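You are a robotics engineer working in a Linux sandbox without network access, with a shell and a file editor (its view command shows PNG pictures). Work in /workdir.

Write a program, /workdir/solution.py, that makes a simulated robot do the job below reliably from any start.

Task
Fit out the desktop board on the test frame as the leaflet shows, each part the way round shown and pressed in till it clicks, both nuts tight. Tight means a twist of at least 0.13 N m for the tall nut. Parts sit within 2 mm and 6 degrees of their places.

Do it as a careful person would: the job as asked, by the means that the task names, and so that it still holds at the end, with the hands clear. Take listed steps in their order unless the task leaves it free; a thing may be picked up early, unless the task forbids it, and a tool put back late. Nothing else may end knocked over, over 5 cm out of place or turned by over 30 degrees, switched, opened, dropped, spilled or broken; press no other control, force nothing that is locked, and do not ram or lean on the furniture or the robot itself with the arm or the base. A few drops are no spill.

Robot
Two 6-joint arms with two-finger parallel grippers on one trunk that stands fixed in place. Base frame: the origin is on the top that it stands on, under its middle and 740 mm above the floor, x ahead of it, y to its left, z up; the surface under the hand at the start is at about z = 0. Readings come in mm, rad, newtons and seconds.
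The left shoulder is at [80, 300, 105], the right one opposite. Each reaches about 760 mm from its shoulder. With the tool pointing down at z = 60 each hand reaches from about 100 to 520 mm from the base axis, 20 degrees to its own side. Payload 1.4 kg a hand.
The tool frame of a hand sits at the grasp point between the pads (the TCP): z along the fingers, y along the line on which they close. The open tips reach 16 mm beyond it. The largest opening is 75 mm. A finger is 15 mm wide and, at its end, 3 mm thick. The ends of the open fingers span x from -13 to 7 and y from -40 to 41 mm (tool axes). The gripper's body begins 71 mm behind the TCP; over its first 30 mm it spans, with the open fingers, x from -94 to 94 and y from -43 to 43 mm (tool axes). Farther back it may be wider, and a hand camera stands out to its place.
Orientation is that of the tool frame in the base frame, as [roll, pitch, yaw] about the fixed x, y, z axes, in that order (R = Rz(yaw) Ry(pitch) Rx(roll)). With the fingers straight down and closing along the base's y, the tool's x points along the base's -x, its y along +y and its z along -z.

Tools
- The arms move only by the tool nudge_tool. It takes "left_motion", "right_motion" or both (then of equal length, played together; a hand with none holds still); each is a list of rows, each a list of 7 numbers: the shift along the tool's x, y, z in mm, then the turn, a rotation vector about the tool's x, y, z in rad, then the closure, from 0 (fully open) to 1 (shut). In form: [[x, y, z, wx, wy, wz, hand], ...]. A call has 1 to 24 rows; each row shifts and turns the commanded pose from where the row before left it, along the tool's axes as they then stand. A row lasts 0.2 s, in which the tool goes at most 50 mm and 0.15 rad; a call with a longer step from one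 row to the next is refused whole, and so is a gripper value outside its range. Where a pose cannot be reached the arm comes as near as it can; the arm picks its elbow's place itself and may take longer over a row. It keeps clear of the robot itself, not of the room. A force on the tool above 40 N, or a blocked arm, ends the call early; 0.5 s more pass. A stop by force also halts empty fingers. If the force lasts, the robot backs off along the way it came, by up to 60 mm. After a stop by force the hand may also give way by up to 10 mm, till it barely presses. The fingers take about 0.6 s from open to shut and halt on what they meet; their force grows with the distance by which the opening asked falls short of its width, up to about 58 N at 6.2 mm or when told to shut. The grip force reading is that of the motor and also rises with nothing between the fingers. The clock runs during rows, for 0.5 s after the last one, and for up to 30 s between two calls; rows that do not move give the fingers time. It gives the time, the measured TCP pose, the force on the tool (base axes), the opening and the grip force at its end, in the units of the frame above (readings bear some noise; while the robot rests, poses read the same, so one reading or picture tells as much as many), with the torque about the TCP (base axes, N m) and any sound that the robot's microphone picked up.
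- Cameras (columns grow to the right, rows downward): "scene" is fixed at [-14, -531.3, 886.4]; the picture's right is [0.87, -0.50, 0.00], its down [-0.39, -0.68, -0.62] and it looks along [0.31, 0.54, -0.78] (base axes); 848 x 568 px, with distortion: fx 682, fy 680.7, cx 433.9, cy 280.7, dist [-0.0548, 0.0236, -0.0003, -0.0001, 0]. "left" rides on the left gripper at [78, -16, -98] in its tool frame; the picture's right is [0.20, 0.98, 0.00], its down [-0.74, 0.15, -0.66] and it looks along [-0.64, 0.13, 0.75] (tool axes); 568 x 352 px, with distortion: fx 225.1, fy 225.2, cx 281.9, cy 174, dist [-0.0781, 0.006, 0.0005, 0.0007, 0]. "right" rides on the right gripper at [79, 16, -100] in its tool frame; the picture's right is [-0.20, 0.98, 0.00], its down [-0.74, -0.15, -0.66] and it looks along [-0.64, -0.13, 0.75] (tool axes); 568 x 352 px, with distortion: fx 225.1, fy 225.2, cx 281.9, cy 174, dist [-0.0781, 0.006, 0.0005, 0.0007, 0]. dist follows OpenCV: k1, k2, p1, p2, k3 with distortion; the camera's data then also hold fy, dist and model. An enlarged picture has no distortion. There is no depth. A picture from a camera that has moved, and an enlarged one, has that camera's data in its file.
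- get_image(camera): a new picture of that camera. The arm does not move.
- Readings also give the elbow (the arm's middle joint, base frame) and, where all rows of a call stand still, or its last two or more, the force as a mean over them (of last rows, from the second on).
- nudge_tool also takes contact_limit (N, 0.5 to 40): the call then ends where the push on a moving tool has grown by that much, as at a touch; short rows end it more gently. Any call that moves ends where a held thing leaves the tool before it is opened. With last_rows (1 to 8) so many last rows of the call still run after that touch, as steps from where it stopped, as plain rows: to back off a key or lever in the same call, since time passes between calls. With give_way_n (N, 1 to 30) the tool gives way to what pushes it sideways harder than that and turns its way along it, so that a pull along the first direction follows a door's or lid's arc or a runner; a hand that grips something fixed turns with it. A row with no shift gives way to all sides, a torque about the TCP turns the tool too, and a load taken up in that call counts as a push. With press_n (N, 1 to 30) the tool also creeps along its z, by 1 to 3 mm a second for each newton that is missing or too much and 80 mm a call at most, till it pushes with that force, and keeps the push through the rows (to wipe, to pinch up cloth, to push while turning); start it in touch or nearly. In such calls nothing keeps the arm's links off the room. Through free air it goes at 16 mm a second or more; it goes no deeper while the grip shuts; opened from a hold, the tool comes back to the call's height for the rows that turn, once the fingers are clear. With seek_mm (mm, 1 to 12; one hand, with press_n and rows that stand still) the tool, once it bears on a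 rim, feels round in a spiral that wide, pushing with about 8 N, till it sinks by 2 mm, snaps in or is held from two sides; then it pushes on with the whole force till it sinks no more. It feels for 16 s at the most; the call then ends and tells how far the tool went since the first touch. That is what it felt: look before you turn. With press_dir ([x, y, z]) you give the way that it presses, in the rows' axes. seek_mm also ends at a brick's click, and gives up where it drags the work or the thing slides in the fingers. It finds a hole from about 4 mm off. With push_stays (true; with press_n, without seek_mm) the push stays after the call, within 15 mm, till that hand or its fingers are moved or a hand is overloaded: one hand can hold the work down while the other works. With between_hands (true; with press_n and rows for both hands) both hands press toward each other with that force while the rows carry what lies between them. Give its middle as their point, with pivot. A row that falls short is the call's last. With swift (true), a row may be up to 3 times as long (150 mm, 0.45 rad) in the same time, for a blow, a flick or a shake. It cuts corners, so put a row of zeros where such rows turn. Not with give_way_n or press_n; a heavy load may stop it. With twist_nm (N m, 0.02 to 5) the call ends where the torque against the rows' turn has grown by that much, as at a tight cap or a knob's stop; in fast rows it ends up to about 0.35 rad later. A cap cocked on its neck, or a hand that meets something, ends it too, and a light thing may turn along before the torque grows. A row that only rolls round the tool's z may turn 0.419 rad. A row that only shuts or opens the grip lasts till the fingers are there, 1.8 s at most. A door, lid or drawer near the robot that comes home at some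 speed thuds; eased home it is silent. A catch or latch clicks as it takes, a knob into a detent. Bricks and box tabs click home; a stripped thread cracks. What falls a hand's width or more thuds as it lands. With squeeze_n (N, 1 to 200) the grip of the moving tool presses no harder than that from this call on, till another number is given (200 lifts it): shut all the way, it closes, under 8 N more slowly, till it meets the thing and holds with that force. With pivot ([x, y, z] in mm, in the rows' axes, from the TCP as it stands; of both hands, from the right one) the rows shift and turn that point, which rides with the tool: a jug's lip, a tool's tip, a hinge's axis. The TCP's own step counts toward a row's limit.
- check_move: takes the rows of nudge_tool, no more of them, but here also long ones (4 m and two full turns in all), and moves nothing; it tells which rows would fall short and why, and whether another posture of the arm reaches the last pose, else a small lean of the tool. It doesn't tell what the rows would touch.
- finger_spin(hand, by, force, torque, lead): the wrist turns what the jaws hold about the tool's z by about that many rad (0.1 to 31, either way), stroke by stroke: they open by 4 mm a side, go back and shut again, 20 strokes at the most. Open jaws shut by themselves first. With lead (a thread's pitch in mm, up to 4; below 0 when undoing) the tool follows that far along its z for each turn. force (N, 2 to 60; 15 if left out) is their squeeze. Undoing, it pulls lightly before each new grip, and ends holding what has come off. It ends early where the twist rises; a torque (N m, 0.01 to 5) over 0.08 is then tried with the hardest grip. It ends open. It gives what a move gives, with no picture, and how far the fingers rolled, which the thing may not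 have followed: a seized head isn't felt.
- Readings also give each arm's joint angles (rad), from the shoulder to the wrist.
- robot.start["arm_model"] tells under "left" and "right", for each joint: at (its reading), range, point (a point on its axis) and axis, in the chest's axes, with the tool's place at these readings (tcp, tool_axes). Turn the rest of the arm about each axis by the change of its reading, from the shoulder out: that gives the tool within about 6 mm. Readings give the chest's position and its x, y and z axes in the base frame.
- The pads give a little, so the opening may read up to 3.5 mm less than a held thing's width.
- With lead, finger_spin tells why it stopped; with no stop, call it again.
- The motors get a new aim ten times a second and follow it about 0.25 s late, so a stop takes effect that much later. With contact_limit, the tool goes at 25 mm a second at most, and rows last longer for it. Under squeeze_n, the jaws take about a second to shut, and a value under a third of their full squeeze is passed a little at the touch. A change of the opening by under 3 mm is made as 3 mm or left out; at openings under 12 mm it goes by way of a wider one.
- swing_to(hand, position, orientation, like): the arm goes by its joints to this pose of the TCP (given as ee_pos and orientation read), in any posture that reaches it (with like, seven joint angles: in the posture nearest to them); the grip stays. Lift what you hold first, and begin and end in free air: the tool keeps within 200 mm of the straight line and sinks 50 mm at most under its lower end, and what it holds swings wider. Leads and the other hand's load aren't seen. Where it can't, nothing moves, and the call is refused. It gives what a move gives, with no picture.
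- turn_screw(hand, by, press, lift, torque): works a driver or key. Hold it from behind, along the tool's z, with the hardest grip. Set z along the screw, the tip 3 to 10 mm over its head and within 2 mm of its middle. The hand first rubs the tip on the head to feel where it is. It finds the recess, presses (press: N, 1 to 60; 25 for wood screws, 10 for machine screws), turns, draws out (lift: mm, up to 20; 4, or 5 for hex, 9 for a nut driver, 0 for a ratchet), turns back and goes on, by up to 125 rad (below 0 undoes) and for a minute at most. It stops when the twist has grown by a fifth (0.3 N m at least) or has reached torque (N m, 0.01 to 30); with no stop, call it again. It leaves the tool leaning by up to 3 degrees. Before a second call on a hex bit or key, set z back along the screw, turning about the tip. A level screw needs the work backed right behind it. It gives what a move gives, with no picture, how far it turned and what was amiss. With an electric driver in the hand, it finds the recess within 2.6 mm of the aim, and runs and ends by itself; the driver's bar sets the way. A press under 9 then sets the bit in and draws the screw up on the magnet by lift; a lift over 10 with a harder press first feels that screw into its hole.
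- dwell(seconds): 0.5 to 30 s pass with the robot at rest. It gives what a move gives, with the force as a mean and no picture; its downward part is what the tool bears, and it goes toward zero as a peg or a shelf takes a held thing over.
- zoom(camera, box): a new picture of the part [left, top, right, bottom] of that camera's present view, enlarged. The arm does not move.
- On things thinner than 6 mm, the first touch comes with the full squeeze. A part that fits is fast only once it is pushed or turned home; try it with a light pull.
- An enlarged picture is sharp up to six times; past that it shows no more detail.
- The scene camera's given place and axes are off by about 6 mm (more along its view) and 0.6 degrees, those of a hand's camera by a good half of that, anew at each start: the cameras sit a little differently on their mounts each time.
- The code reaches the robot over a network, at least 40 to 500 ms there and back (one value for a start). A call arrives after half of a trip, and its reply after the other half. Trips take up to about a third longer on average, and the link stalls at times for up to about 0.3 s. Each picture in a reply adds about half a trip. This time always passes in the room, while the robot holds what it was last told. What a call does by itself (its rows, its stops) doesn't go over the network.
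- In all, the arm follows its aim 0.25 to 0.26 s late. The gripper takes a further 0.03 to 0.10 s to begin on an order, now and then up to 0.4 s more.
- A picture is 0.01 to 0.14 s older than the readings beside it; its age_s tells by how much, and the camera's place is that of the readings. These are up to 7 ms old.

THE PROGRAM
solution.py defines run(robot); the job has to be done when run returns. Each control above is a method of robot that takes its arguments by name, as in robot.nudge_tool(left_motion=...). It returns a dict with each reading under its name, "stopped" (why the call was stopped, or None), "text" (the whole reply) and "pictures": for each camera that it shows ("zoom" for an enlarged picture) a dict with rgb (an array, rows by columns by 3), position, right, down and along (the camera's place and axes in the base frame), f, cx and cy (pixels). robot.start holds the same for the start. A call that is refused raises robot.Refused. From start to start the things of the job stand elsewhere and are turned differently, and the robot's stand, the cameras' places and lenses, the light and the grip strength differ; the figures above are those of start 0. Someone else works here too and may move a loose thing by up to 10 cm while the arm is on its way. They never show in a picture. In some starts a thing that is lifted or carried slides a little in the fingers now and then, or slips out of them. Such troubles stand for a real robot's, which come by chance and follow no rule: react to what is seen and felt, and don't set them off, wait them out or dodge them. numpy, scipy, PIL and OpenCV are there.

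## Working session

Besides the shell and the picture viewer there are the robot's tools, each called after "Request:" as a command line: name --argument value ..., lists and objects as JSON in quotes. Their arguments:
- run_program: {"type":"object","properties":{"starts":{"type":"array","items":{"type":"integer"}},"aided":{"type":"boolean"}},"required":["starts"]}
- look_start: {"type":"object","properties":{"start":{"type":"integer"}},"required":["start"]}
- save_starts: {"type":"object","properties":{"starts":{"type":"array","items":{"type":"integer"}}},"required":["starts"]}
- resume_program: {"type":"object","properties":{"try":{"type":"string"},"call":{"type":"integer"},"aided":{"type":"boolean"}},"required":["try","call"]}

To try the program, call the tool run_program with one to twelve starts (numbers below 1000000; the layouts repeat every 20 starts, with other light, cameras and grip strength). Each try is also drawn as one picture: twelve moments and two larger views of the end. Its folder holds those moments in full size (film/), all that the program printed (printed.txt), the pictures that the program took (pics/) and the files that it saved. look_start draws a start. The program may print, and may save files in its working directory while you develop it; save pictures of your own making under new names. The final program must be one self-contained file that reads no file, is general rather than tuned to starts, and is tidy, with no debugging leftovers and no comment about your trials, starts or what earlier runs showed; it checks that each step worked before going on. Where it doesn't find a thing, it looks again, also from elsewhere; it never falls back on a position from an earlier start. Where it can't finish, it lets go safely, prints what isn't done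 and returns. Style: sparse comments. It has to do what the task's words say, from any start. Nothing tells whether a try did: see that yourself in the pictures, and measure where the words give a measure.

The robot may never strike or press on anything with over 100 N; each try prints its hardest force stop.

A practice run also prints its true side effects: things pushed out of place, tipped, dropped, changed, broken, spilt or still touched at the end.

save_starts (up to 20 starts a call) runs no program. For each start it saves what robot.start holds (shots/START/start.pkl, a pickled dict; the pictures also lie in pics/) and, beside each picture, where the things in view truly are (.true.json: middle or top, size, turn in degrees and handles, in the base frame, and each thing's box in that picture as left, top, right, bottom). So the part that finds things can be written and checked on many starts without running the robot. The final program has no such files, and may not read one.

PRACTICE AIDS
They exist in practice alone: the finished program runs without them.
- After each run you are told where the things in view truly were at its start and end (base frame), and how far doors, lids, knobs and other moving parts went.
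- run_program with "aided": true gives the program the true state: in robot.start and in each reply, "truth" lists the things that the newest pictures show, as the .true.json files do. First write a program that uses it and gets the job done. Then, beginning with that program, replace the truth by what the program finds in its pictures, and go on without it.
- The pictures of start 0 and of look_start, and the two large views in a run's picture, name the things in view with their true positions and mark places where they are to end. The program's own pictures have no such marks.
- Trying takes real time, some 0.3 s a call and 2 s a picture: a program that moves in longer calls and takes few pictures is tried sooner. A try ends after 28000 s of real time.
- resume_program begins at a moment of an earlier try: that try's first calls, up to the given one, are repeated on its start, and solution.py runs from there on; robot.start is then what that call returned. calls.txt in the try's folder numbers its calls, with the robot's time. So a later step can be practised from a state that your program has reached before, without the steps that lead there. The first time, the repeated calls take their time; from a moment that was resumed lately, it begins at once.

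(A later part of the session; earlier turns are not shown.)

```bash
cd /workdir; cat src/e_find.py src/d_vision.py
```

```text
# ---------------------------------------------------------------- finding parts

def alike(rgb, colour):
    """How well pixels pass for a colour, from 0 to 1."""
    d = np.log(rgb + 0.08) - np.log(np.asarray(colour, np.float32) + 0.08)
    light = (d[..., 0] + d[..., 1] + d[..., 2]) / 3
    tint = d[..., 0] ** 2 + d[..., 1] ** 2 + d[..., 2] ** 2 - 3 * light ** 2
    vivid = np.ptp(colour, axis=-1)
    return 1 / (1 + light ** 2 / 0.2 + tint / (0.02 + 0.35 * vivid ** 2)) ** 1.5


def spread_of(T, move, lift, lean, turn):
    """The spread of a pose, along and about level and upright axes."""
    return np.kron(np.eye(2), T[:3, :3].T) * [move, move, lift, lean, lean, turn]


class Fit:
    """A shape's pose T, fitted to views together with their own poses.

    With anchor, the views are also laid on the fixtures. A held shape moves with the camera of the stand rider.
    Blur makes small things seem bigger or smaller, so each stand may misjudge the shape's distance.
    """

    def __init__(self, shape, T, spread, views, scene, blur, anchor=False, rider=None, finest=0.25):
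        self.shape, self.views, self.scene = shape, views, scene
        stands = {view.stand: view for view in views}
        centre = shift(shape.centre)
        rays = np.array([app(inv(view.rough) @ T, shape.centre) for view in views]) * 0.5 / shape.radius
        depths = [6 + 6 * len(stands) + list(stands).index(view.stand) for view in views]

        def poses(x):
            moves = {stand: view.rough @ step(view.doubt @ x[6 * k + 6:6 * k + 12]) @ inv(view.rough)
                     for k, (stand, view) in enumerate(stands.items())}
            part = moves.get(rider, HERE) @ T @ centre @ step(spread @ x[:6]) @ inv(centre)
            return part, [moves[view.stand] @ view.rough for view in views]

        def relative(x):
            part, cameras = poses(x)
            back = inv(np.array(cameras))
            return np.concatenate([pose(UP, rays * x[depths, None]) @ back @ part, back][:1 + anchor])

        def settle(x):
            self.T, self.cameras = poses(x)
            for view, C in zip(views, self.cameras):
                view.C = C

        x = np.zeros(6 + 7 * len(stands))
        for b in stages(blur, finest):
            settle(x)
            edges = [Edges(view, self.stack(view), 4, 400) for view in views]
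            if anchor:
                edges += [Edges(view, self.stack(view, 1), 6, 400) for view in views]
            x, covariance = solve([e.search(2.5 * b * e.scale) for e in edges], relative, x, [b, b, 0.8 * b, 0.6 * b])
        settle(x)
        matches = [e.match(M) for e, M in zip(edges, relative(x))]
        self.edges, self.anchored = share(matches[:len(views)]), share(matches[len(views):])
        self.spread = spread @ np.linalg.cholesky(covariance[:6, :6])
        self.colours = self.colour_share()
        self.quality = self.edges * self.colours ** 0.5

    def stack(self, view, first=0):
        things = [(self.shape, self.T), (FIXTURES, HERE)]
        return [things[first], things[1 - first]] + self.scene + view.hidden_by()

    def colour_share(self):
        """How much better the shape's colours explain the pictures than what is behind it, patch by patch."""
        scores, tints = [], []
        for view in self.views:
            corners = np.clip(view.project(app(self.T, self.shape.V)), 0, view.size - 1)
            uv = np.stack(np.meshgrid(*np.linspace(corners.min(0), corners.max(0), 44).T), -1).reshape(-1, 2)
            _, which, colour, normal = view.cast(uv, self.stack(view))
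            shown = (which == 0) & view.inside(uv, 2)
            rgb, behind = view.read(uv[shown]), view.cast(uv[shown], self.stack(view)[1:])[2]
            own, other = alike(rgb, colour[shown]), np.nan_to_num(alike(rgb, behind))
            scores.append(1.3 * own / (own + 0.3 + other * (1 - alike(behind, colour[shown]) ** 2).clip(0, 1)))
            tints.append(np.round((colour / shading(normal))[shown] @ [100, 1e4, 1e6]))
        _, patch, sizes = np.unique(np.concatenate(tints), return_inverse=True, return_counts=True)
        weights = (np.minimum(sizes / 8, 1) * sizes ** -0.6)[patch]
        return float(np.nan_to_num(np.concatenate(scores), nan=0.5) @ weights / (weights.sum() + 1e-9))


class Relief:
    """Maps of edges and colours at a stack of heights over the bench, from views taken from above."""
    CELL, LAYER, BINS = 2.0, 3.0, 6
    PALETTE = np.array([GREEN, ORANGE, WHITE, STEEL, BLACK, RED, YELLOW, GOLD, BLUE], np.float32)

    def __init__(self, views, low, high):
        self.P = plane(low, high, self.CELL, 0).astype(np.float32)
        self.P[..., 2] = cv2.GaussianBlur(ground(self.P[..., 0], self.P[..., 1]), (0, 0), 6)
        self.views, self.layers = views, {}
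        self.sources = [self.source(view) for view in views]

    @staticmethod
    def source(view):
        """The picture, smoothed to the maps' grain, and how much each pixel counts."""
        uv = np.stack(np.meshgrid(*(np.arange(0, n, 8.0) for n in view.size)), -1)
        rays = np.insert((uv - view.c) / view.f, 2, 1, -1) @ view.C[:3, :3].T
        steep = np.clip(-rays[..., 2] / np.linalg.norm(rays, axis=-1), 0, 1)
        clear = (view.cast(uv.reshape(-1, 2), view.hidden_by())[1] < 0).reshape(steep.shape)
        clear = cv2.erode(clear.astype(np.uint8), np.ones((3, 3)), borderValue=0)
        weight = cv2.resize((clear * steep ** 6).astype(np.float32), view.rgb.shape[1::-1])
        return np.dstack([cv2.GaussianBlur(view.rgb, (0, 0), 0.5 * view.f / (view.C[2, 3] - MAT_Z)), weight])

    def layer(self, k):
        if k not in self.layers:
            total = np.zeros((self.BINS + len(self.PALETTE), *self.P.shape[:2]), np.float32)
            weights = np.full(self.P.shape[:2], 0.02, np.float32)
            for view, source in zip(self.views, self.sources):
                uv = view.project(self.P + k * self.LAYER * EZ).astype(np.float32)
                flat = cv2.remap(source, uv, None, cv2.INTER_LINEAR)
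                j, i, m, n = cv2.boundingRect(np.uint8(flat[..., 3] > 0.02))
                if min(m, n) > 3:
                    window = np.s_[..., i:i + n, j:j + m]
                    rgb, weight = flat[i:i + n, j:j + m, :3], flat[window[1:] + (3,)]
                    total[window] += weight * np.array(self.edge_maps(rgb) + self.colour_maps(rgb))
                    weights[window] += weight
            self.layers[k] = np.uint8(255 * total / weights)
        return self.layers[k]

    def colour_maps(self, rgb):
        other = 0.3 + alike(rgb, PINK) + 0.5 * alike(rgb, MAT)
        return [1.3 * own / (own + other) for own in (alike(rgb, colour) for colour in self.PALETTE)]

    def edge_maps(self, rgb):
        sharp = np.log(rgb + 0.15)
        sharp -= 0.8 * cv2.GaussianBlur(sharp, (0, 0), 2)
        gx, gy = (cv2.Sobel(sharp, -1, 1 - k, k, scale=0.25) for k in (1, 0))
        xx, xy, yy = (np.einsum("ijc,ijc->ij", a, b) for a, b in ((gx, gx), (gx, gy), (gy, gy)))
        total = xx + yy + 1e-9
        strength = total / (total + 0.04)
        return [strength * ((xx * c * c + 2 * xy * c * s + yy * s * s) / total) ** 3
                for c, s in rz(np.arange(self.BINS) * PI / self.BINS)[:, :2, 0].astype(np.float32)]

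    def pattern(self, shape, T):
        """What a lying shape shows from above: edge points with their directions, and points with their colours."""
        size, P, tints = 4 * shape.radius + 60, [], []
        uv = plane((0, 0), (size, size), 2 + shape.radius / 6, 0)[..., :2].reshape(-1, 2)
        for lean in rx(0.45), rx(-0.45), ry(0.45), ry(-0.45), UP:
            camera = Camera(pose(lean) @ pose(DOWN, (0, 0, 2000)), 4000, (size, size))
            depth, which, colour, normal = camera.cast(uv, [(shape, T)])
            P.append(app(camera.C, np.insert((uv - camera.c) / camera.f, 2, 1, 1) * depth[:, None])[which == 0])
            tints.append(np.linalg.norm((colour / shading(normal))[which == 0, None] - self.PALETTE, axis=-1).argmin(1))
        P, tints, edges = np.vstack(P), np.concatenate(tints), Edges(camera, [(shape, T)], 3 + shape.radius / 6)
        patches = [np.flatnonzero(tints == k) for k in np.unique(tints)]
        i = np.concatenate([i[np.linspace(0, len(i) - 1, int(1.3 * len(i) ** 0.4)).astype(int)] for i in patches])
        j = np.searchsorted(np.cumsum(edges.weight), np.linspace(0, 0.999, 70) * edges.weight.sum())
        X, n = app(T, edges.X[j]), edges.n[j] @ camera.C[:3, :2].T
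        around = np.vstack([X + 5 * n, X - 5 * n])
        around = around[cKDTree(P[:, :2]).query(around[:, :2])[0] > 4][::2]
        nearest = tints[cKDTree(P).query(around)[1]]
        return X, np.arctan2(n[:, 1], n[:, 0]), P[i], tints[i] + self.BINS, around, nearest + self.BINS

    def mean(self, P, channels):
        """The mean of the maps at points P, for each place of their origin."""
        total = np.zeros(self.P.shape[:2], np.uint16)
        rows, columns = total.shape
        for (i, j, k), channel in zip(np.rint(P / [self.CELL, self.CELL, self.LAYER]).astype(int), channels):
            if abs(i) < rows and abs(j) < columns:
                total[max(-i, 0):rows - max(i, 0), max(-j, 0):columns - max(j, 0)] += self.layer(
                    max(k, 0))[channel, max(i, 0):rows - max(-i, 0), max(j, 0):columns - max(-j, 0)]
        return total / np.float32(255 * len(P))

    def free(self, scene):
        """Where no thing of a scene lies."""
        taken = np.zeros(self.P.shape[:2], np.uint8)
        for shape, T in scene:
            V = np.int32(np.rint((app(T, shape.V) - self.P[0, 0])[:, 1::-1] / self.CELL))
            for v0, v1, *_ in shape.spans:
                cv2.fillConvexPoly(taken, cv2.convexHull(V[v0:v1]), 1)
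        return taken == 0

    def guesses(self, part, allowed, count, before=None):
        """The likeliest poses of a part whose middle lies where allowed, and that an earlier relief did not show."""
        found, shape = [], part.shape
        for rest in part.rests + part.tumbles * bool(before):
            T = pose(rest, -rest @ shape.centre)
            T[2, 3] -= app(T, shape.V)[:, 2].min()
            X, directions, P, tints, around, nearest = self.pattern(shape, T)
            span = 2 * PI / (part.turns if abs(rest[2, 2]) > 0.99 else 1)
            n = int(span * np.max(np.linalg.norm(X[:, :2], axis=1)) / 4.5) + 1
            for yaw in np.arange(n) * span / n:
                bins = np.rint((directions + yaw) * self.BINS / PI).astype(int) % self.BINS
                now, *then = (r.mean(X @ rz(-yaw), bins)
                              * (r.mean(P @ rz(-yaw), tints) - 0.6 * r.mean(around @ rz(-yaw), nearest)).clip(0)
                              for r in (self, before) if r)
                score = (now - sum(then)) * allowed
                for _ in range(3):
                    _, best, _, (j, i) = cv2.minMaxLoc(score)
                    found.append((best, pose(rz(yaw), self.P[i, j]) @ T))
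                    cv2.circle(score, (j, i), 8, 0, -1)
        kept = []
        for best, T in sorted(found, key=lambda f: -f[0]):
            near = [gap(T @ shift(shape.centre), K @ shift(shape.centre)) for _, K in kept]
            near = [turn for distance, turn in near if distance < 12]
            if len(kept) < count and len(near) < 4 and min(near, default=PI) > 0.6:
                kept.append((best, T))
        return [T for _, T in kept]


def best_views(views, shape, T, scene, count):
    """The views that show a thing best."""
    P, rated = app(T, shape.cloud(shape.radius / 2)), []
    for view in views:
        Q = app(inv(view.C), P)
        uv = view.pixels(Q)
        shown = np.mean(view.inside(uv, 4) & (view.cast(uv, scene + view.hidden_by())[0] > Q[:, 2] - 4))
        if shown > 0.15:
            rated.append((shown * view.f * (view.C[2, 3] - T[2, 3]) / norm(Q.mean(0)) ** 2, view))
    return [view for _, view in sorted(rated, key=lambda r: -r[0])[:count]]


def try_pose(shape, T, views, scene, blur=2.5, finest=0.7):
    """A fit from a rough pose, marked down where it floats or sinks into something."""
    fit = Fit(shape, T, spread_of(T, blur + 1, blur + 1, 0.25, 0.2), views, scene, blur, finest=finest)
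    room = clearance(app(fit.T, shape.cloud(4)), scene + [(FIXTURES, HERE)], 20)
    grounded = np.interp(room, [-9, -5, 4, 10], [0.4, 1, 1, 0.5])
    fit.quality, fit.trust = grounded * fit.quality, grounded * fit.edges * min(1, 2 * fit.colours)
    return fit


def search(part, relief, before, scene, allowed):
    """Fits of a part in its holders and at its likeliest other places."""
    allowed = allowed * relief.free(scene[1:]) * np.where(relief.free([(HOLDERS, HERE)]), 1, 0.7).astype(np.float32)
    guesses = [pose(rz(turn), holder) for holder in part.holders for turn in (0, PI)[:1 + part.turns % 2]]
    guesses = [T for T in guesses if clearance(app(T, part.shape.centre)[None], scene[1:], 1) > 0]
    for earlier in (None, before) if before else (None,):
        guesses += relief.guesses(part, allowed, 30 if part.shape.radius < 30 else 8, earlier)
    return [try_pose(part.shape, T, views, scene) for T in guesses
            if (views := best_views(relief.views, part.shape, T, scene, 3))]


# ---------------------------------------------------------------- vision

POSE_NOISE = np.repeat([0.4, 0.002], 3)


def shading(normals):
    return 0.68 + 0.32 * normals[:, 2:]


class Camera:
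    """A pinhole camera at pose C."""

    def __init__(self, C, f, size=(568, 352), c=None):
        self.C, self.f, self.size = C, f, np.array(size, float)
        self.c = self.size / 2 if c is None else np.array(c, float)

    def pixels(self, P):
        return P[..., :2] / np.maximum(P[..., 2:], 1.0) * self.f + self.c

    def project(self, P):
        return self.pixels(app(inv(self.C), P))

    def inside(self, uv, margin=0.0):
        return np.all((uv >= margin) & (uv <= self.size - 1 - margin), -1)

    def cast(self, uv, scene):
        """For each pixel the depth, the index in the scene, the colour and the normal of what it shows."""
        rays = np.c_[(uv - self.c) / self.f, np.ones(len(uv))]
        depth, which = np.full(len(uv), 1e5), np.full(len(uv), -1)
        colour, normal = np.full((len(uv), 3), np.nan), np.zeros((len(uv), 3))
        if not len(uv):
            return depth, which, colour, normal
        first, last = uv.min(0), uv.max(0)
        for k, (shape, T) in enumerate(scene):
            M = inv(self.C) @ T
            P = app(M, shape.V)
            corners = self.pixels(P)
            low, high = np.minimum.reduceat(corners, shape.starts), np.maximum.reduceat(corners, shape.starts)
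            shown = np.all((low <= last) & (high >= first), 1) & (np.maximum.reduceat(P[:, 2], shape.starts) > 1)
            N = shape.N @ M[:3, :3].T
            D = shape.D + N @ M[:3, 3]
            for s in np.flatnonzero(shown):
                f0, f1 = shape.spans[s][2:]
                i = np.flatnonzero((uv[:, 0] >= low[s, 0]) & (uv[:, 0] <= high[s, 0])
                                   & (uv[:, 1] >= low[s, 1]) & (uv[:, 1] <= high[s, 1]))
                if not len(i):
                    continue
                slope = rays[i] @ N[f0:f1].T
                t = D[f0:f1] / np.where(slope == 0, 1e-12, slope)
                entry = np.where(slope < 0, t, -1e9)
                face, near = entry.argmax(1), entry.max(1)
                hit = (near <= np.where(slope >= 0, t, 1e9).min(1)) & (near > 0) & (near < depth[i] + 1e-4)
                i, face = i[hit], face[hit] + f0
                depth[i], which[i], colour[i] = near[hit], k, shape.colours[face]
                normal[i] = shape.N[face] @ T[:3, :3].T
        return depth, which, colour * shading(normal), normal


class View(Camera):
    """An undistorted picture. Views of one stand share the error of their pose, whose spread is doubt."""

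    def __init__(self, picture, C, gain=1.0):
        rgb = np.ascontiguousarray(picture["rgb"])
        super().__init__(C, float(picture["f"]), rgb.shape[1::-1], (picture["cx"], picture["cy"]))
        if picture.get("dist") is not None:
            K = np.array([[self.f, 0, self.c[0]], [0, self.f, self.c[1]], [0, 0, 1]])
            rgb = cv2.undistort(rgb, K, np.array(picture["dist"], float))
        self.rgb = cv2.GaussianBlur(rgb.astype(np.float32) * np.float32(gain / 255), (0, 0), 0.7)
        self.stand, self.doubt, self.rough = object(), np.diag(POSE_NOISE * 1.5), C
        self.own, self.others = [], []

    def hidden_by(self):
        return [(shape, self.C @ T) for shape, T in self.own] + self.others

    def read(self, uv):
        uv = np.asarray(uv, np.float32)
        flat = uv.reshape(-1, 2)
        padded = np.resize(flat, (len(flat) // 512 + 1, 512, 2))
        out = cv2.remap(self.rgb, padded, None, cv2.INTER_LINEAR, borderMode=cv2.BORDER_REPLICATE)
        return out.reshape(-1, 3)[:len(flat)].reshape(*uv.shape[:-1], 3)


class Edges:
    """Points on the visible edges of the first thing in a scene, and the picture's edges near them."""

    def __init__(self, view, scene, spacing=5.0, most=900):
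        shape, T = scene[0]
        self.view, M = view, inv(view.C) @ T
        front = (shape.N @ inv(M)[:3, 3] > shape.D)[shape.faces].sum(1)
        P = app(M, shape.V)
        e = np.flatnonzero((front > 0) & ~(shape.smooth & (front == 2)) & (P[shape.E, 2].min(1) > 20))
        ends = view.pixels(P)[shape.E[e]]
        run = ends[:, 1] - ends[:, 0]
        length = np.linalg.norm(run, axis=1)
        count = np.minimum(length / spacing + np.arange(len(e)) * 0.618 % 1, 600).astype(int)
        k = np.repeat(np.arange(len(e)), count)
        t = (np.arange(len(k)) - np.repeat(np.cumsum(count) - count, count) + 0.5) / count[k]
        ab = shape.E[e[k]]
        X = shape.V[ab[:, 0]] * (1 - t[:, None]) + shape.V[ab[:, 1]] * t[:, None]
        Q = app(M, X)
        uv, n = view.pixels(Q), run[k][:, ::-1] * [1, -1] / length[k, None]
        i = np.flatnonzero(view.inside(uv, 4))
        if len(i) > 2 * most:
            i = i[np.linspace(0, len(i) - 1, 2 * most).astype(int)]
        m = len(i)
        depth, which, colour, normal = view.cast(np.vstack([uv[i], uv[i] + 1.2 * n[i], uv[i] - 1.2 * n[i]]), scene)
        z, a, b = Q[i, 2], slice(m, 2 * m), slice(2 * m, 3 * m)
        contrast = colour[a] - colour[b]
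        strength = np.nan_to_num(np.linalg.norm(contrast, axis=1), nan=0.25)
        crease = np.sum(normal[a] * normal[b], 1) < 0.85
        jump = abs(depth[a] - depth[b]) > 2.5
        covered = ((which[a] > 0) & (depth[a] < z - 2)) | ((which[b] > 0) & (depth[b] < z - 2))
        keep = (depth[:m] > z - 0.15) & ~covered & ((which[a] == 0) | (which[b] == 0))
        keep &= (strength > 0.03) | crease | jump
        i = i[keep]
        self.X, self.uv, self.n, self.ends, self.t = X[i], uv[i], n[i], ab[i], t[i]
        self.contrast = np.nan_to_num(contrast[keep]) * (not shape.shiny)
        self.weight = np.clip(0.25 + 2.5 * strength[keep], 0, 1)
        self.scale = view.f / max(float(np.median(z)) if m else 1e3, 1.0)

    def rate(self, g, i=slice(None)):
        """How well colour gradients g (points by candidates by 3) pass for these edges, from 0 to 1."""
        size = np.linalg.norm(g, axis=-1) + 1e-6
        want = np.linalg.norm(self.contrast[i], axis=1)[:, None] + 1e-6
        agree = np.einsum("ikc,ic->ik", g, self.contrast[i]) / size / want
        sure = np.clip((want - 0.1) / 0.3, 0, 0.9)
        return size / (size + 0.03 + 0.08 * want) * (1 - sure + sure * np.clip(agree, 0, 1))

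    def search(self, reach):
        reach = int(np.clip(np.ceil(reach), 3, 80))
        s = np.arange(-reach - 2, reach + 3.0)
        line, along = self.uv[:, None] + s[:, None] * self.n[:, None], self.n[:, None, ::-1] * [1.3, -1.3]
        profile = (self.view.read(line - along) + self.view.read(line) + self.view.read(line + along)) / 3
        g = profile[:, 2:] - profile[:, :-2]
        size = np.linalg.norm(g, axis=2)
        a, b, c = size[:, :-2], size[:, 1:-1], size[:, 2:]
        score = np.where((b > a) & (b >= c) & (b > 0.018) & self.view.inside(line[:, 2:-2], 1),
                         self.rate(g[:, 1:-1]), 0)
        offset = s[2:-2] + np.clip(0.5 * (a - c) / np.minimum(a - 2 * b + c, -1e-9), -0.5, 0.5)
        best = np.argsort(-score * np.exp(-0.5 * (offset / reach) ** 2), 1)[:, :4]
        self.score = np.take_along_axis(score, best, 1)
        self.aims = np.sum(self.uv * self.n, 1)[:, None] + np.take_along_axis(offset, best, 1)
        return self

    def pull(self, M, blur):
        """Weighted misfits in pixels at the camera-from-thing pose M, and their slopes for a small step of M."""
        Q = app(M, self.X)
        miss = np.sum(self.view.pixels(Q) * self.n, 1)[:, None] - self.aims
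        like = self.score ** 2 * np.exp(-0.5 * (miss / blur) ** 2)
        total = like.sum(1)
        g = np.c_[self.n, -np.sum(self.n * Q[:, :2], 1) / Q[:, 2]] * (self.view.f / Q[:, 2:]) @ M[:3, :3]
        return (np.sum(like * miss, 1) / (total + 1e-12), self.weight * total / (total + 0.04),
                np.c_[g, np.cross(self.X, g)])

    def match(self, M, blur=1.3):
        """The weight of the points that lie on an edge of the picture, and that of all."""
        miss = np.sum(self.view.pixels(app(M, self.X)) * self.n, 1)[:, None] - self.aims
        hit = np.max(np.minimum(self.score / 0.55, 1) * np.exp(-0.5 * (miss / blur) ** 2), 1, initial=0)
        return np.array([hit @ self.weight, self.weight.sum()])

    def slide(self, reach):
        """The shift in the picture, of up to reach pixels, that puts most points on edges."""
        if len(self.X) < 10:
            return np.zeros(2)
        i = np.linspace(0, len(self.X) - 1, min(len(self.X), 260)).astype(int)
        stride = max(1.0, reach / 16)
        grid = np.arange(-reach, reach + 0.1, stride)
        moves = np.stack(np.meshgrid(grid, grid), -1).reshape(-1, 2)
        at, n = self.uv[i, None] + moves, self.n[i, None] * max(1.0, 0.7 * stride)
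        fit = self.rate(self.view.read(at + n) - self.view.read(at - n), i) * self.view.inside(at)
        total = self.weight[i] @ fit ** 2
        return moves[np.argmax(total * (1 - 0.06 * np.sum(moves ** 2, 1) / reach ** 2))]


def solve(edges, relative, x, blurs):
    """Gauss-Newton: the values x, of unit spread, for which relative(x) lays the edges on the pictures."""
    for blur in blurs:
        now = relative(x)
        moved = np.array([relative(x + 1e-4 * d) for d in np.eye(len(x))])
        H, b = np.eye(len(x)), x.copy()
        for k, (e, M) in enumerate(zip(edges, now)):
            if len(e.X):
                D = inv(M) @ moved[:, k]
                px = max(blur * e.scale, 0.9)
                miss, weight, J = e.pull(M, px)
                J = J @ np.c_[D[:, :3, 3], D[:, 2, 1], D[:, 0, 2], D[:, 1, 0]].T / 1e-4
                weight = weight / (1.2 + 0.6 * px) ** 2
                H, b = H + J.T @ (J * weight[:, None]), b + J.T @ (miss * weight)
        x = x - np.linalg.solve(H, b)
    return x, np.linalg.inv(H)


def stages(start, end=0.25):
    """Blurs in mm, from coarse to fine."""
    return np.geomspace(max(start, end), end, 2 + int(np.log(max(start / end, 1)) / np.log(1.9)))


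def share(matches):
    hit, total = np.sum([np.zeros(2), *matches], 0)
    return hit / (total + 3)


def fit_camera(view, doubt, blur, scene):
    """Moves a view so that the fixtures lie on its picture. Gives the share of edges met, and the covariance."""
    start, x = view.C, np.zeros(6)
    for b in stages(blur, 0.3):
        edges = Edges(view, [(FIXTURES, HERE)] + scene + view.hidden_by())
        x, covariance = solve([edges.search(2.5 * b * edges.scale)], lambda x: [inv(start @ step(doubt @ x))], x,
                              [b, b, 0.8 * b, 0.6 * b])
        view.C = start @ step(doubt @ x)
    return share([edges.match(inv(view.C))]), doubt @ covariance @ doubt.T


def greenness(rgb):
    return np.log((rgb[..., 1] + 0.02) / (np.maximum(rgb[..., 0], rgb[..., 2]) + 0.02))


def plane(low, high, cell, z):
    x, y = np.meshgrid(*(np.arange(a, b, cell) for a, b in zip(low, high)), indexing="ij")
    return np.stack([x, y, np.broadcast_to(z, x.shape)], -1)


def find_mat(view):
    """Where the green mat with the test frame on it seems to lie, as a level pose."""
    cell, span = 4.0, np.array([200, 300])
    P = plane(-span - 220, span + 220, cell, MAT_Z)
    uv = view.project(P)
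    seen = np.clip((greenness(view.read(uv)) - 0.07) / 0.04, -1, 1) * view.inside(uv)
    best = []
    for yaw in np.radians(np.arange(-18, 19, 2)):
        x, y = np.moveaxis(plane(-span, span, cell, 0) @ rz(yaw), -1, 0)[:2]
        green = (ground(x, y) == MAT_Z) & ((abs(x) > 104) | (abs(y) > 124))
        score = cv2.matchTemplate(seen.astype(np.float32), np.where(green, 1, -0.5).astype(np.float32), cv2.TM_CCORR)
        i = np.unravel_index(score.argmax(), score.shape)
        best.append((score[i], yaw, *(np.array(i) * cell - 220)))
    _, yaw, x, y = max(best)
    return pose(rz(yaw), (x, y, 0))
```

```bash
cd /workdir; cat src/j_handle.py src/l_job.py
```

```text
# ---------------------------------------------------------------- handling parts

SURE, DOUBTFUL = 0.68, 0.57


def settled(part, T):
    """A lying part's pose, moved to where it touches the bench if it nearly does."""
    room = clearance(app(T, part.shape.cloud(2.5)), [(FIXTURES, HERE), (TABLE, HERE)], 5)
    return shift(0, 0, -room) @ T if abs(room) < 4 and ground(*T[:2, 3]) < 0 else T


def slides(part):
    """Poses that a held part may have after sliding between the pads."""
    pads = part.holder.tool @ shift(0, 0, 10)
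    return [pads @ pose(ry(turn), move) @ inv(pads) @ part.now
            for turn in (0, 0.2, -0.2, 0.5, -0.5) for move in (0 * EZ, 6 * EZ, -5 * EZ, 6 * EX, -6 * EX)]


def better(fit, others, margin):
    """A fit, or the best of some others if it meets more edges by a margin."""
    return max([fit, *others], key=lambda other: other.edges + margin * (other is fit))


class Handler(Planner):
    """Picks parts up, passes them between the hands and lays them down, by sight."""

    def around(self, part):
        return [(TABLE, HERE)] + self.loose(part)

    def nearer_arm(self, p):
        return self.left if app(inv(self.left.base), p)[1] > 0 else self.right

    def aim(self, arm, part, points, cost, later=None):
        """Takes the arm's camera to where it sees the points well."""
        near = max(140.0, 1.3 * norm(np.ptp(points, axis=0)))
        self.visit(arm, points, near + np.array([0, 50, 110, 190]), cost, [part], later)

    def inspect(self, part):
        """Fits a part that is not held to two close pictures from different sides."""
        arm = self.nearer_arm(part.T[:3, 3])
        self.park(arm.other)
        views, points, first = [], part.outline(), np.zeros(3)
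        for _ in range(2):
            self.aim(arm, part, points, lambda ways, q: 6 * (ways[:, 2] - 0.8) ** 2 + 3 * (ways @ first - 0.45) ** 2)
            views.append(self.shoot(arm, points, 18))
            first = unit(views[-1].C[:3, 3] - points.mean(0))
        fits = [try_pose(part.shape, part.T @ pose(rz(roll)), views, self.around(part), blur, 0.3)
                for roll in part.rolls for blur in (2.5, 5)]
        if max(fit.trust for fit in fits) < SURE:
            tries = [(0 * EX, PI), *itertools.product((6 * EX, -6 * EX, 6 * EY, -6 * EY), (0.25, -0.25))]
            fits += [try_pose(part.shape, shift(move) @ turned(part.T, rz(turn), app(part.T, part.shape.centre)), views,
                              self.around(part), 2.5, 0.3) for move, turn in tries]
        return max(fits, key=lambda fit: fit.trust)

    def sight(self, part, arms, points, spares, blur, anchor=None):
        """Fits a part and the cameras to new pictures, and corrects the arms' places by that.

        With an anchor, the cameras are also laid on the fixtures and have to meet that share of their edges.
        """
        holder, views = part.holder, []
        for arm in arms:
            views += [self.shoot(arm, P, spare, arm) for P, spare in zip(points, spares)]
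        for view in views:
            view.doubt = np.diag(np.repeat([0.4 + 0.6 * blur, 0.002 + 0.003 * blur], 3))

        def fit_from(T, spread, blur):
            return Fit(part.shape, T, spread, views, self.around(part), blur, anchor is not None, holder, 0.2)

        if holder:
            rolls = part.rolls if gap(part.now, part.seat)[0] > 20 else [0]
            fit, *rolled = (fit_from(*part.pinched(part.now @ pose(rz(roll)), part.spread), blur) for roll in rolls)
            fit, wide = better(fit, rolled, 0.03), widen(part.spread, 2, 0.06)
            if fit.edges < 0.6:
                fit = better(fit, (fit_from(*part.pinched(T, wide), 2.5) for T in slides(part)), 0.06)
                fit = better(fit, [fit_from(part.now, wide, 2.5)], 0.12)
        elif part.planted:
            T, spread = part.snug()
            fit = better(fit_from(T, spread, blur), [fit_from(part.seat, spread, blur)], 0.03)
            fit = better(fit, [fit_from(part.T, spread_of(T, 1, 2.5, 0.05, 0.05), blur)], 0.1)
        else:
            fit = fit_from(part.T, part.spread, blur)
        fit.good = fit.edges > 0.45 and fit.colours > 0.25 and fit.anchored >= (anchor or 0)
        if fit.good:
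            for arm, move in {view.arm: C @ inv(view.rough) for view, C in zip(views, fit.cameras)}.items():
                arm.fix = rigid(move @ arm.fix)
            part.T, part.spread = rigid(fit.T), widen(fit.spread, 0.1, 0.003)
            if holder:
                part.grip = part.grip.moved(inv(part.T) @ holder.tool)
        return fit

    def close_on(self, arm, part, grip):
        """Takes an open hand from its standoff to the grip, by sight, and shuts it; on a wide part gently at first."""
        for back in 12, 0:
            blind = not part.holder and self.hidden(arm.tool @ arm.eye, part.outline(), self.loose(part)) > 0.7
            if not (blind or self.sight(part, [arm] + [part.holder] * bool(part.holder), [part.outline()], [10],
                                        2.5 if back else 1, None if part.holder else 0).good):
                raise Trouble(f"the {part.name} is not where it was")
            self.line(arm, part.T @ grip.G @ shift(0, 0, -back), 4 if back else 2)
        for squeeze in (9, 200) if grip.width > 16 else (200,):
            if self.jaws(arm, 0, squeeze_n=squeeze)["stopped"] or arm.opening > grip.width + 3.5:
                raise Trouble(f"the fingers do not shut on the {part.name}")
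        if arm.opening < grip.empty:
            raise Trouble(f"the {part.name} is not between the fingers")

    def take_up(self, arm, part, grip):
        if part.holder:
            part.holder.load = None
        arm.load, part.holder, part.grip = part, arm, grip.moved(inv(part.T) @ arm.tool)
        part.spread = widen(part.spread, 1.0, 0.04)

    def check_hold(self, part):
        """Measures how a part sits in the hand, with the other hand's camera too if need be."""
        arm = part.holder
        if self.sight(part, [arm], [part.outline()], [10], 2).good:
            return
        own = unit((arm.tool @ arm.eye)[:3, 3] - part.now[:3, 3])
        self.aim(arm.other, part, part.outline(), lambda ways, q: 3 * (ways @ own) ** 2)
        if not self.sight(part, self.arms, [part.outline()], [25], 3).good:
            if arm.opening > 1:
                self.lay_down(part)
            else:
                self.release(arm)
            part.lost = True
            raise Trouble(f"the {part.name} is not seen in the hand")

    def grasp(self, part, arm, grip):
        self.park(arm.other)
        self.jaws(arm, self.opening_for(arm, part, part.T, grip))
        self.travel(arm, arm.joints(part.T @ grip.G @ shift(0, 0, -STANDOFF)))
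        self.close_on(arm, part, grip)
        self.take_up(arm, part, grip)

    def pick(self, part, arm, grip):
        """Takes a part and lifts it; one that leans in a holder is set upright first, or it would jam."""
        part.source = part.T
        self.grasp(part, arm, grip)
        start = turned(arm.tool, swing(part.T[:3, 2], EZ) if part.T[2, 2] > 0.98 else UP, part.T[:3, 3])
        self.follow(arm, straight(arm.tool, start, 2) + straight(start, shift(0, 0, LIFT) @ start, 6))
        if arm.force[2] < -10 and arm.tool[2, 3] < start[2, 3] + LIFT - 5:
            self.line(arm, start, 4)
            self.let_go(part)
            raise Trouble(f"the {part.name} sticks")
        self.check_hold(part)

    def hand_over(self, part, grip):
        giver, taker = part.holder, part.holder.other
        _, T = self.meeting(giver, part, part.grip, grip)
        if T is None:
            raise Trouble(f"the hands find no place to pass the {part.name}")
        self.park(taker)
        self.travel(giver, giver.joints(T @ part.grip.G))
        part.T = part.now
        self.jaws(taker, min(grip.width + 12, OPEN))
        self.travel(taker, taker.joints(part.T @ grip.G @ shift(0, 0, -STANDOFF - 10)))
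        self.close_on(taker, part, grip)
        self.take_up(taker, part, grip)
        self.jaws(giver, min(giver.opening + 14, OPEN))
        self.line(giver, giver.tool @ shift(0, 0, -STANDOFF - 10), 10)
        self.check_hold(part)

    def let_go(self, part):
        arm = part.holder
        opening = self.opening_for(arm, part, shift(0, 0, 1) @ part.now, part.grip)
        self.release(arm)
        self.jaws(arm, opening)
        self.line(arm, arm.tool @ shift(0, 0, -STANDOFF), 8)

    def lay_down(self, part):
        """Puts a held part on the mat, if possible where a way to its seat starts."""
        arm, places = part.holder, list(itertools.islice(self.lodgings(part.holder, part, part.grip), 5))
        if not places:
            raise Trouble(f"there is no place to lay the {part.name}")
        T = next((T for T in places if self.plan(part, T)), places[0])
        self.park(arm.other)
        self.travel(arm, arm.joints(shift(0, 0, LIFT) @ T @ part.grip.G))
        self.line(arm, shift(0, 0, 1.5) @ T @ part.grip.G, 3)
        self.let_go(part)


# ---------------------------------------------------------------- the job

ATTEMPTS = 8
BENCH_AREA, WIDE_AREA = np.array([(-240, -460), (160, 460)]), np.array([(-290, -540), (210, 540)])
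WIDE_LOOKS = ((-190, 0, 280, (0.2, 0.2, 1), 0), (90, 120, 280, (-0.3, 0, 1), 0), (70, 330, 280, (-0.3, 0, 1), 0),
              (-60, 480, 280, (0, 0, 1), 0), (-210, 170, 260, (0.3, 0, 1), 0))


class Job(Fitter):
    """Finds the parts and fits them in the leaflet's order."""

    def __init__(self, robot):
        super().__init__(robot)
        self.things, self.first_views = [kind() for kind in KINDS], None
        for k, part in enumerate(self.things):
            part.seat = shift(part.seats[KINDS[:k].count(type(part))])

    def spot(self, parts, views, area):
        """Notes the likeliest places of parts that the views show, the big ones first."""
        relief, before = Relief(views, *area), self.first_views and Relief(self.first_views, *area)
        allowed = np.float32(bool(before) | (ground(relief.P[..., 0], relief.P[..., 1]) < 0))
        self.first_views = self.first_views or views
        for part in parts:
            part.T = None
        for part in sorted(parts, key=lambda part: -np.prod(part.shape.high - part.shape.low)):
            part.guesses = []
            fits = [fit for fit in search(part, relief, before, self.around(part), allowed) if fit.quality > 0.25]
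            for fit in sorted(fits, key=lambda fit: -fit.quality * 0.6 ** sum(part.same(fit.T, T) for T in part.rejected)):
                if not any(part.same(fit.T, T) for T in part.guesses):
                    part.guesses.append(fit.T)
            part.T, *part.guesses = part.guesses[:7] or [None]
            part.lost = False

    def look_near(self, part):
        """Searches around the place where a part was last."""
        if part.T is not None:
            p = part.T[:3, 3]
            arm = self.nearer_arm(p)
            self.park(arm.other)
            looks = [(p[0] + 45 * u, 45 * v - arm.side * p[1], 260, (u / 4, v / 4, 1), 0.6 * u * v) for u, v in CORNERS]
            self.spot([part], self.survey(arm, looks), np.clip(p[:2] + [[-170], [170]], *WIDE_AREA))

    def look_everywhere(self, _):
        views = []
        for arm in self.arms:
            self.park(arm.other)
            views += self.survey(arm, BOARD_LOOKS + AREA_LOOKS + WIDE_LOOKS)
        self.spot([part for part in self.things if not (part.planted or part.holder)], views, WIDE_AREA)

    def look_under(self, part):
        """Moves the lying card that is likeliest to hide a part, and searches where it lay."""
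        cards = [card for card in self.things if card.shape.radius > max(part.shape.radius, 35) and card.T is not None
                 and abs(card.T[2, 2]) < 0.7 and card.source is None and not card.planted]
        if cards:
            card = min(cards, key=lambda c: part.T is not None and clearance(part.outline(), [(c.shape, c.T)], 900))
            if self.confirm(card, DOUBTFUL) and self.move_aside(card):
                part.T = card.source @ shift(card.shape.centre)
                self.look_near(part)

    def confirm(self, part, enough):
        """Looks closely at the part's likeliest places, till it is seen at one."""
        best = 0.0, part.T, None
        for T in [part.T] * (part.T is not None and not part.lost) + part.guesses:
            if best[0] < SURE and clearance(app(T, part.shape.centre)[None], self.loose(part), 1) > -1:
                part.T, part.lost = T, False
                with suppress(Trouble):
                    fit = self.inspect(part)
                    part.rejected += [T] * int(fit.trust < DOUBTFUL)
                    best = max(best, (fit.trust, settled(part, rigid(fit.T)), fit.spread), key=lambda found: found[0])
        part.guesses, part.lost = [], best[0] < enough
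        _, part.T, part.spread = best
        return not part.lost

    def locate(self, part):
        """Searches ever more widely for a part, and is content with an ever less certain sight of it."""
        if self.confirm(part, SURE):
            return
        for look, enough in ((self.look_near, 0.62), (self.look_everywhere, DOUBTFUL), (self.look_under, DOUBTFUL),
                             (self.look_under, DOUBTFUL)):
            look(part)
            if self.confirm(part, enough):
                return
        raise Trouble(f"the {part.name} is not to be found")

    def neighbours(self, part):
        """The loose parts that lie on a part, and those that lie near it."""
        P, others = app(part.T, part.shape.cloud(part.shape.radius / 6)), []
        for other in self.things:
            if other.T is not None and not (other is part or other.done or other.lost):
                others.append((clearance(P, [(other.shape, other.T)], 40), other))
        near = [other for room, other in sorted(others, key=lambda other: other[0]) if room < 40]
        above = pose(DOWN, P.mean(0) + 2000 * EZ)
        return [o for o in near if self.hidden(above, P, [(o.shape, o.T)]) > 0.06], near

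    def move_aside(self, part, lenient=False):
        """Lays a part somewhere handier, if any grip on it is to be had."""
        options = [(cost, arm, grip) for arm in self.arms
                   for cost, grip in self.options(arm, part, part.T, part.grips, False, 8, lenient)]
        part.source = part.T
        for _, arm, grip in sorted(options, key=lambda option: option[0]):
            if next(self.lodgings(arm, part, grip), None) is not None:
                self.pick(part, arm, grip)
                self.lay_down(part)
                return True
        return False

    def fetch(self, part):
        """Picks a part up; what is in the way of that is moved first."""
        for _ in range(4):
            over, near = self.neighbours(part)
            chain = None if over else self.plan(part, part.T)
            if chain:
                return self.pick(part, *chain[0])
            if over or not self.move_aside(part):
                moved = any(self.confirm(other, DOUBTFUL) and self.move_aside(other) for other in over + near)
                if not (moved or self.move_aside(part, True)):
                    break
            self.locate(part)
        raise Trouble(f"no hand can pick the {part.name} up")

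    def bring(self, part):
        """Passes a held part on till it is held for fitting, and sets it into its socket."""
        for _ in range(6):
            chain = self.plan(part)
            if not chain or len(chain) == 1:
                break
            self.hand_over(part, chain[1][1])
        if not chain or len(chain) > 1:
            self.lay_down(part)
            raise Trouble(f"the {part.name} has to be gripped anew")
        self.hover(part)
        self.insert(part)
        if part.first_push and not part.clicks:
            self.push(part, part.holder, part.first_push)
        self.let_go(part)

    def height(self, part):
        """How far a part in its socket stands above its seat."""
        aside, above, lean = self.watch(part, 2.5)
        if not (part.entered() or part.clicks and aside < 2.2 and lean < 0.14):
            raise Trouble(f"the {part.name} is not in its socket")
        return above

    def drive_home(self, part):
        """Presses a part that stands in its socket till it has clicked and is seen to be down and upright."""
        holds = part.holds or [None]
        for k in range(4 * len(holds)):
            down = self.height(part) < (2.2 if part.done or k >= len(holds) else 1.3)
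            if down and (part.clicks or not part.snaps) and not (part.holds and part.askew()):
                return
            most = 22 if part.clicks or not part.snaps else 30 if not part.pushes else 40 if part.pushes < 5 else 50
            if grips := holds[part.pushes % len(holds)]:
                self.shove(part, grips, most)
            else:
                self.poke(part, most)
            part.pushes += 1
        if self.height(part) > (2.2 if part.clicks else 0.7):
            raise Trouble(f"the {part.name} does not go home")

    def withdraw(self):
        """Frees the arms after a mishap: an empty hand opens a little and backs out, a full one lifts."""
        for arm in sorted(self.arms, key=lambda arm: bool(arm.load)):
            arm.shunned.append(arm.q)
            with suppress(Trouble):
                if arm.load and arm.load.planted:
                    self.let_go(arm.load)
                elif arm.load:
                    if self.posture(arm).cloud[:, 2].min() < 25:
                        self.line(arm, shift(0, 0, LIFT) @ arm.tool, 6)
                else:
                    if arm.closure == 1:
                        self.jaws(arm, min(arm.opening + 10, OPEN))
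                    posture = self.posture(arm)
                    if min(posture.room(self.scene(), 15), posture.apart(self.posture(arm.other), 15)) < 15:
                        self.line(arm, arm.tool @ shift(0, 0, -STANDOFF), 6)

    def attempt(self, part):
        for arm in self.arms:
            if arm.load:
                self.check_hold(arm.load)
            if arm.load not in (None, part):
                self.lay_down(arm.load)
        if not (part.holder or part.planted and self.stands(part)):
            part.planted = False
            self.locate(part)
            part.planted = part.entered() and (self.stands(part) or part.done)
            if not part.planted:
                part.clicks, part.done = 0, False
                self.fetch(part)
        if part.holder:
            self.bring(part)
        if isinstance(part, Nut):
            self.tighten(part)
        else:
            self.drive_home(part)

    def fit(self, part):
        self.current, self.left.shunned, self.right.shunned = part, [], []
        if isinstance(part, Fan) and not part.done:
            cooler = next(thing for thing in self.things if isinstance(thing, Cooler))
            with suppress(Trouble):
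                self.stands(cooler)
            part.seat = shift(*cooler.T[:2, 3], part.seat[2, 3])
        for _ in range(ATTEMPTS):
            try:
                self.attempt(part)
                part.done = True
                return
            except (Trouble, ValueError) as trouble:
                print(f"{part.name}: {trouble}")
                self.withdraw()
                with suppress(Trouble):
                    self.follow_board()
        part.done = False
        raise Trouble(f"the {part.name} could not be fitted")

    def work(self):
        """Fits all parts, and then looks over those that click, which later work may have disturbed."""
        self.spot(self.things, self.calibrate(), BENCH_AREA)
        for part in self.things:
            self.fit(part)
        for part in self.things:
            if part.snaps:
                self.fit(part)

    def clear_hands(self):
        self.withdraw()
        for arm in self.arms:
            with suppress(Trouble):
                if arm.load:
                    self.lay_down(arm.load)
        for arm in self.arms * 2:
            with suppress(Trouble):
                self.park(arm)


def run(robot):
    job = Job(robot)
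    try:
        job.work()
    except Exception as trouble:
        print(f"Stopped: {trouble}.")
    job.clear_hands()
    undone = [part.name for part in job.things if not part.done]
    print("Not done: " + ", ".join(undone) + "." if undone else "The board is fitted out.")
```

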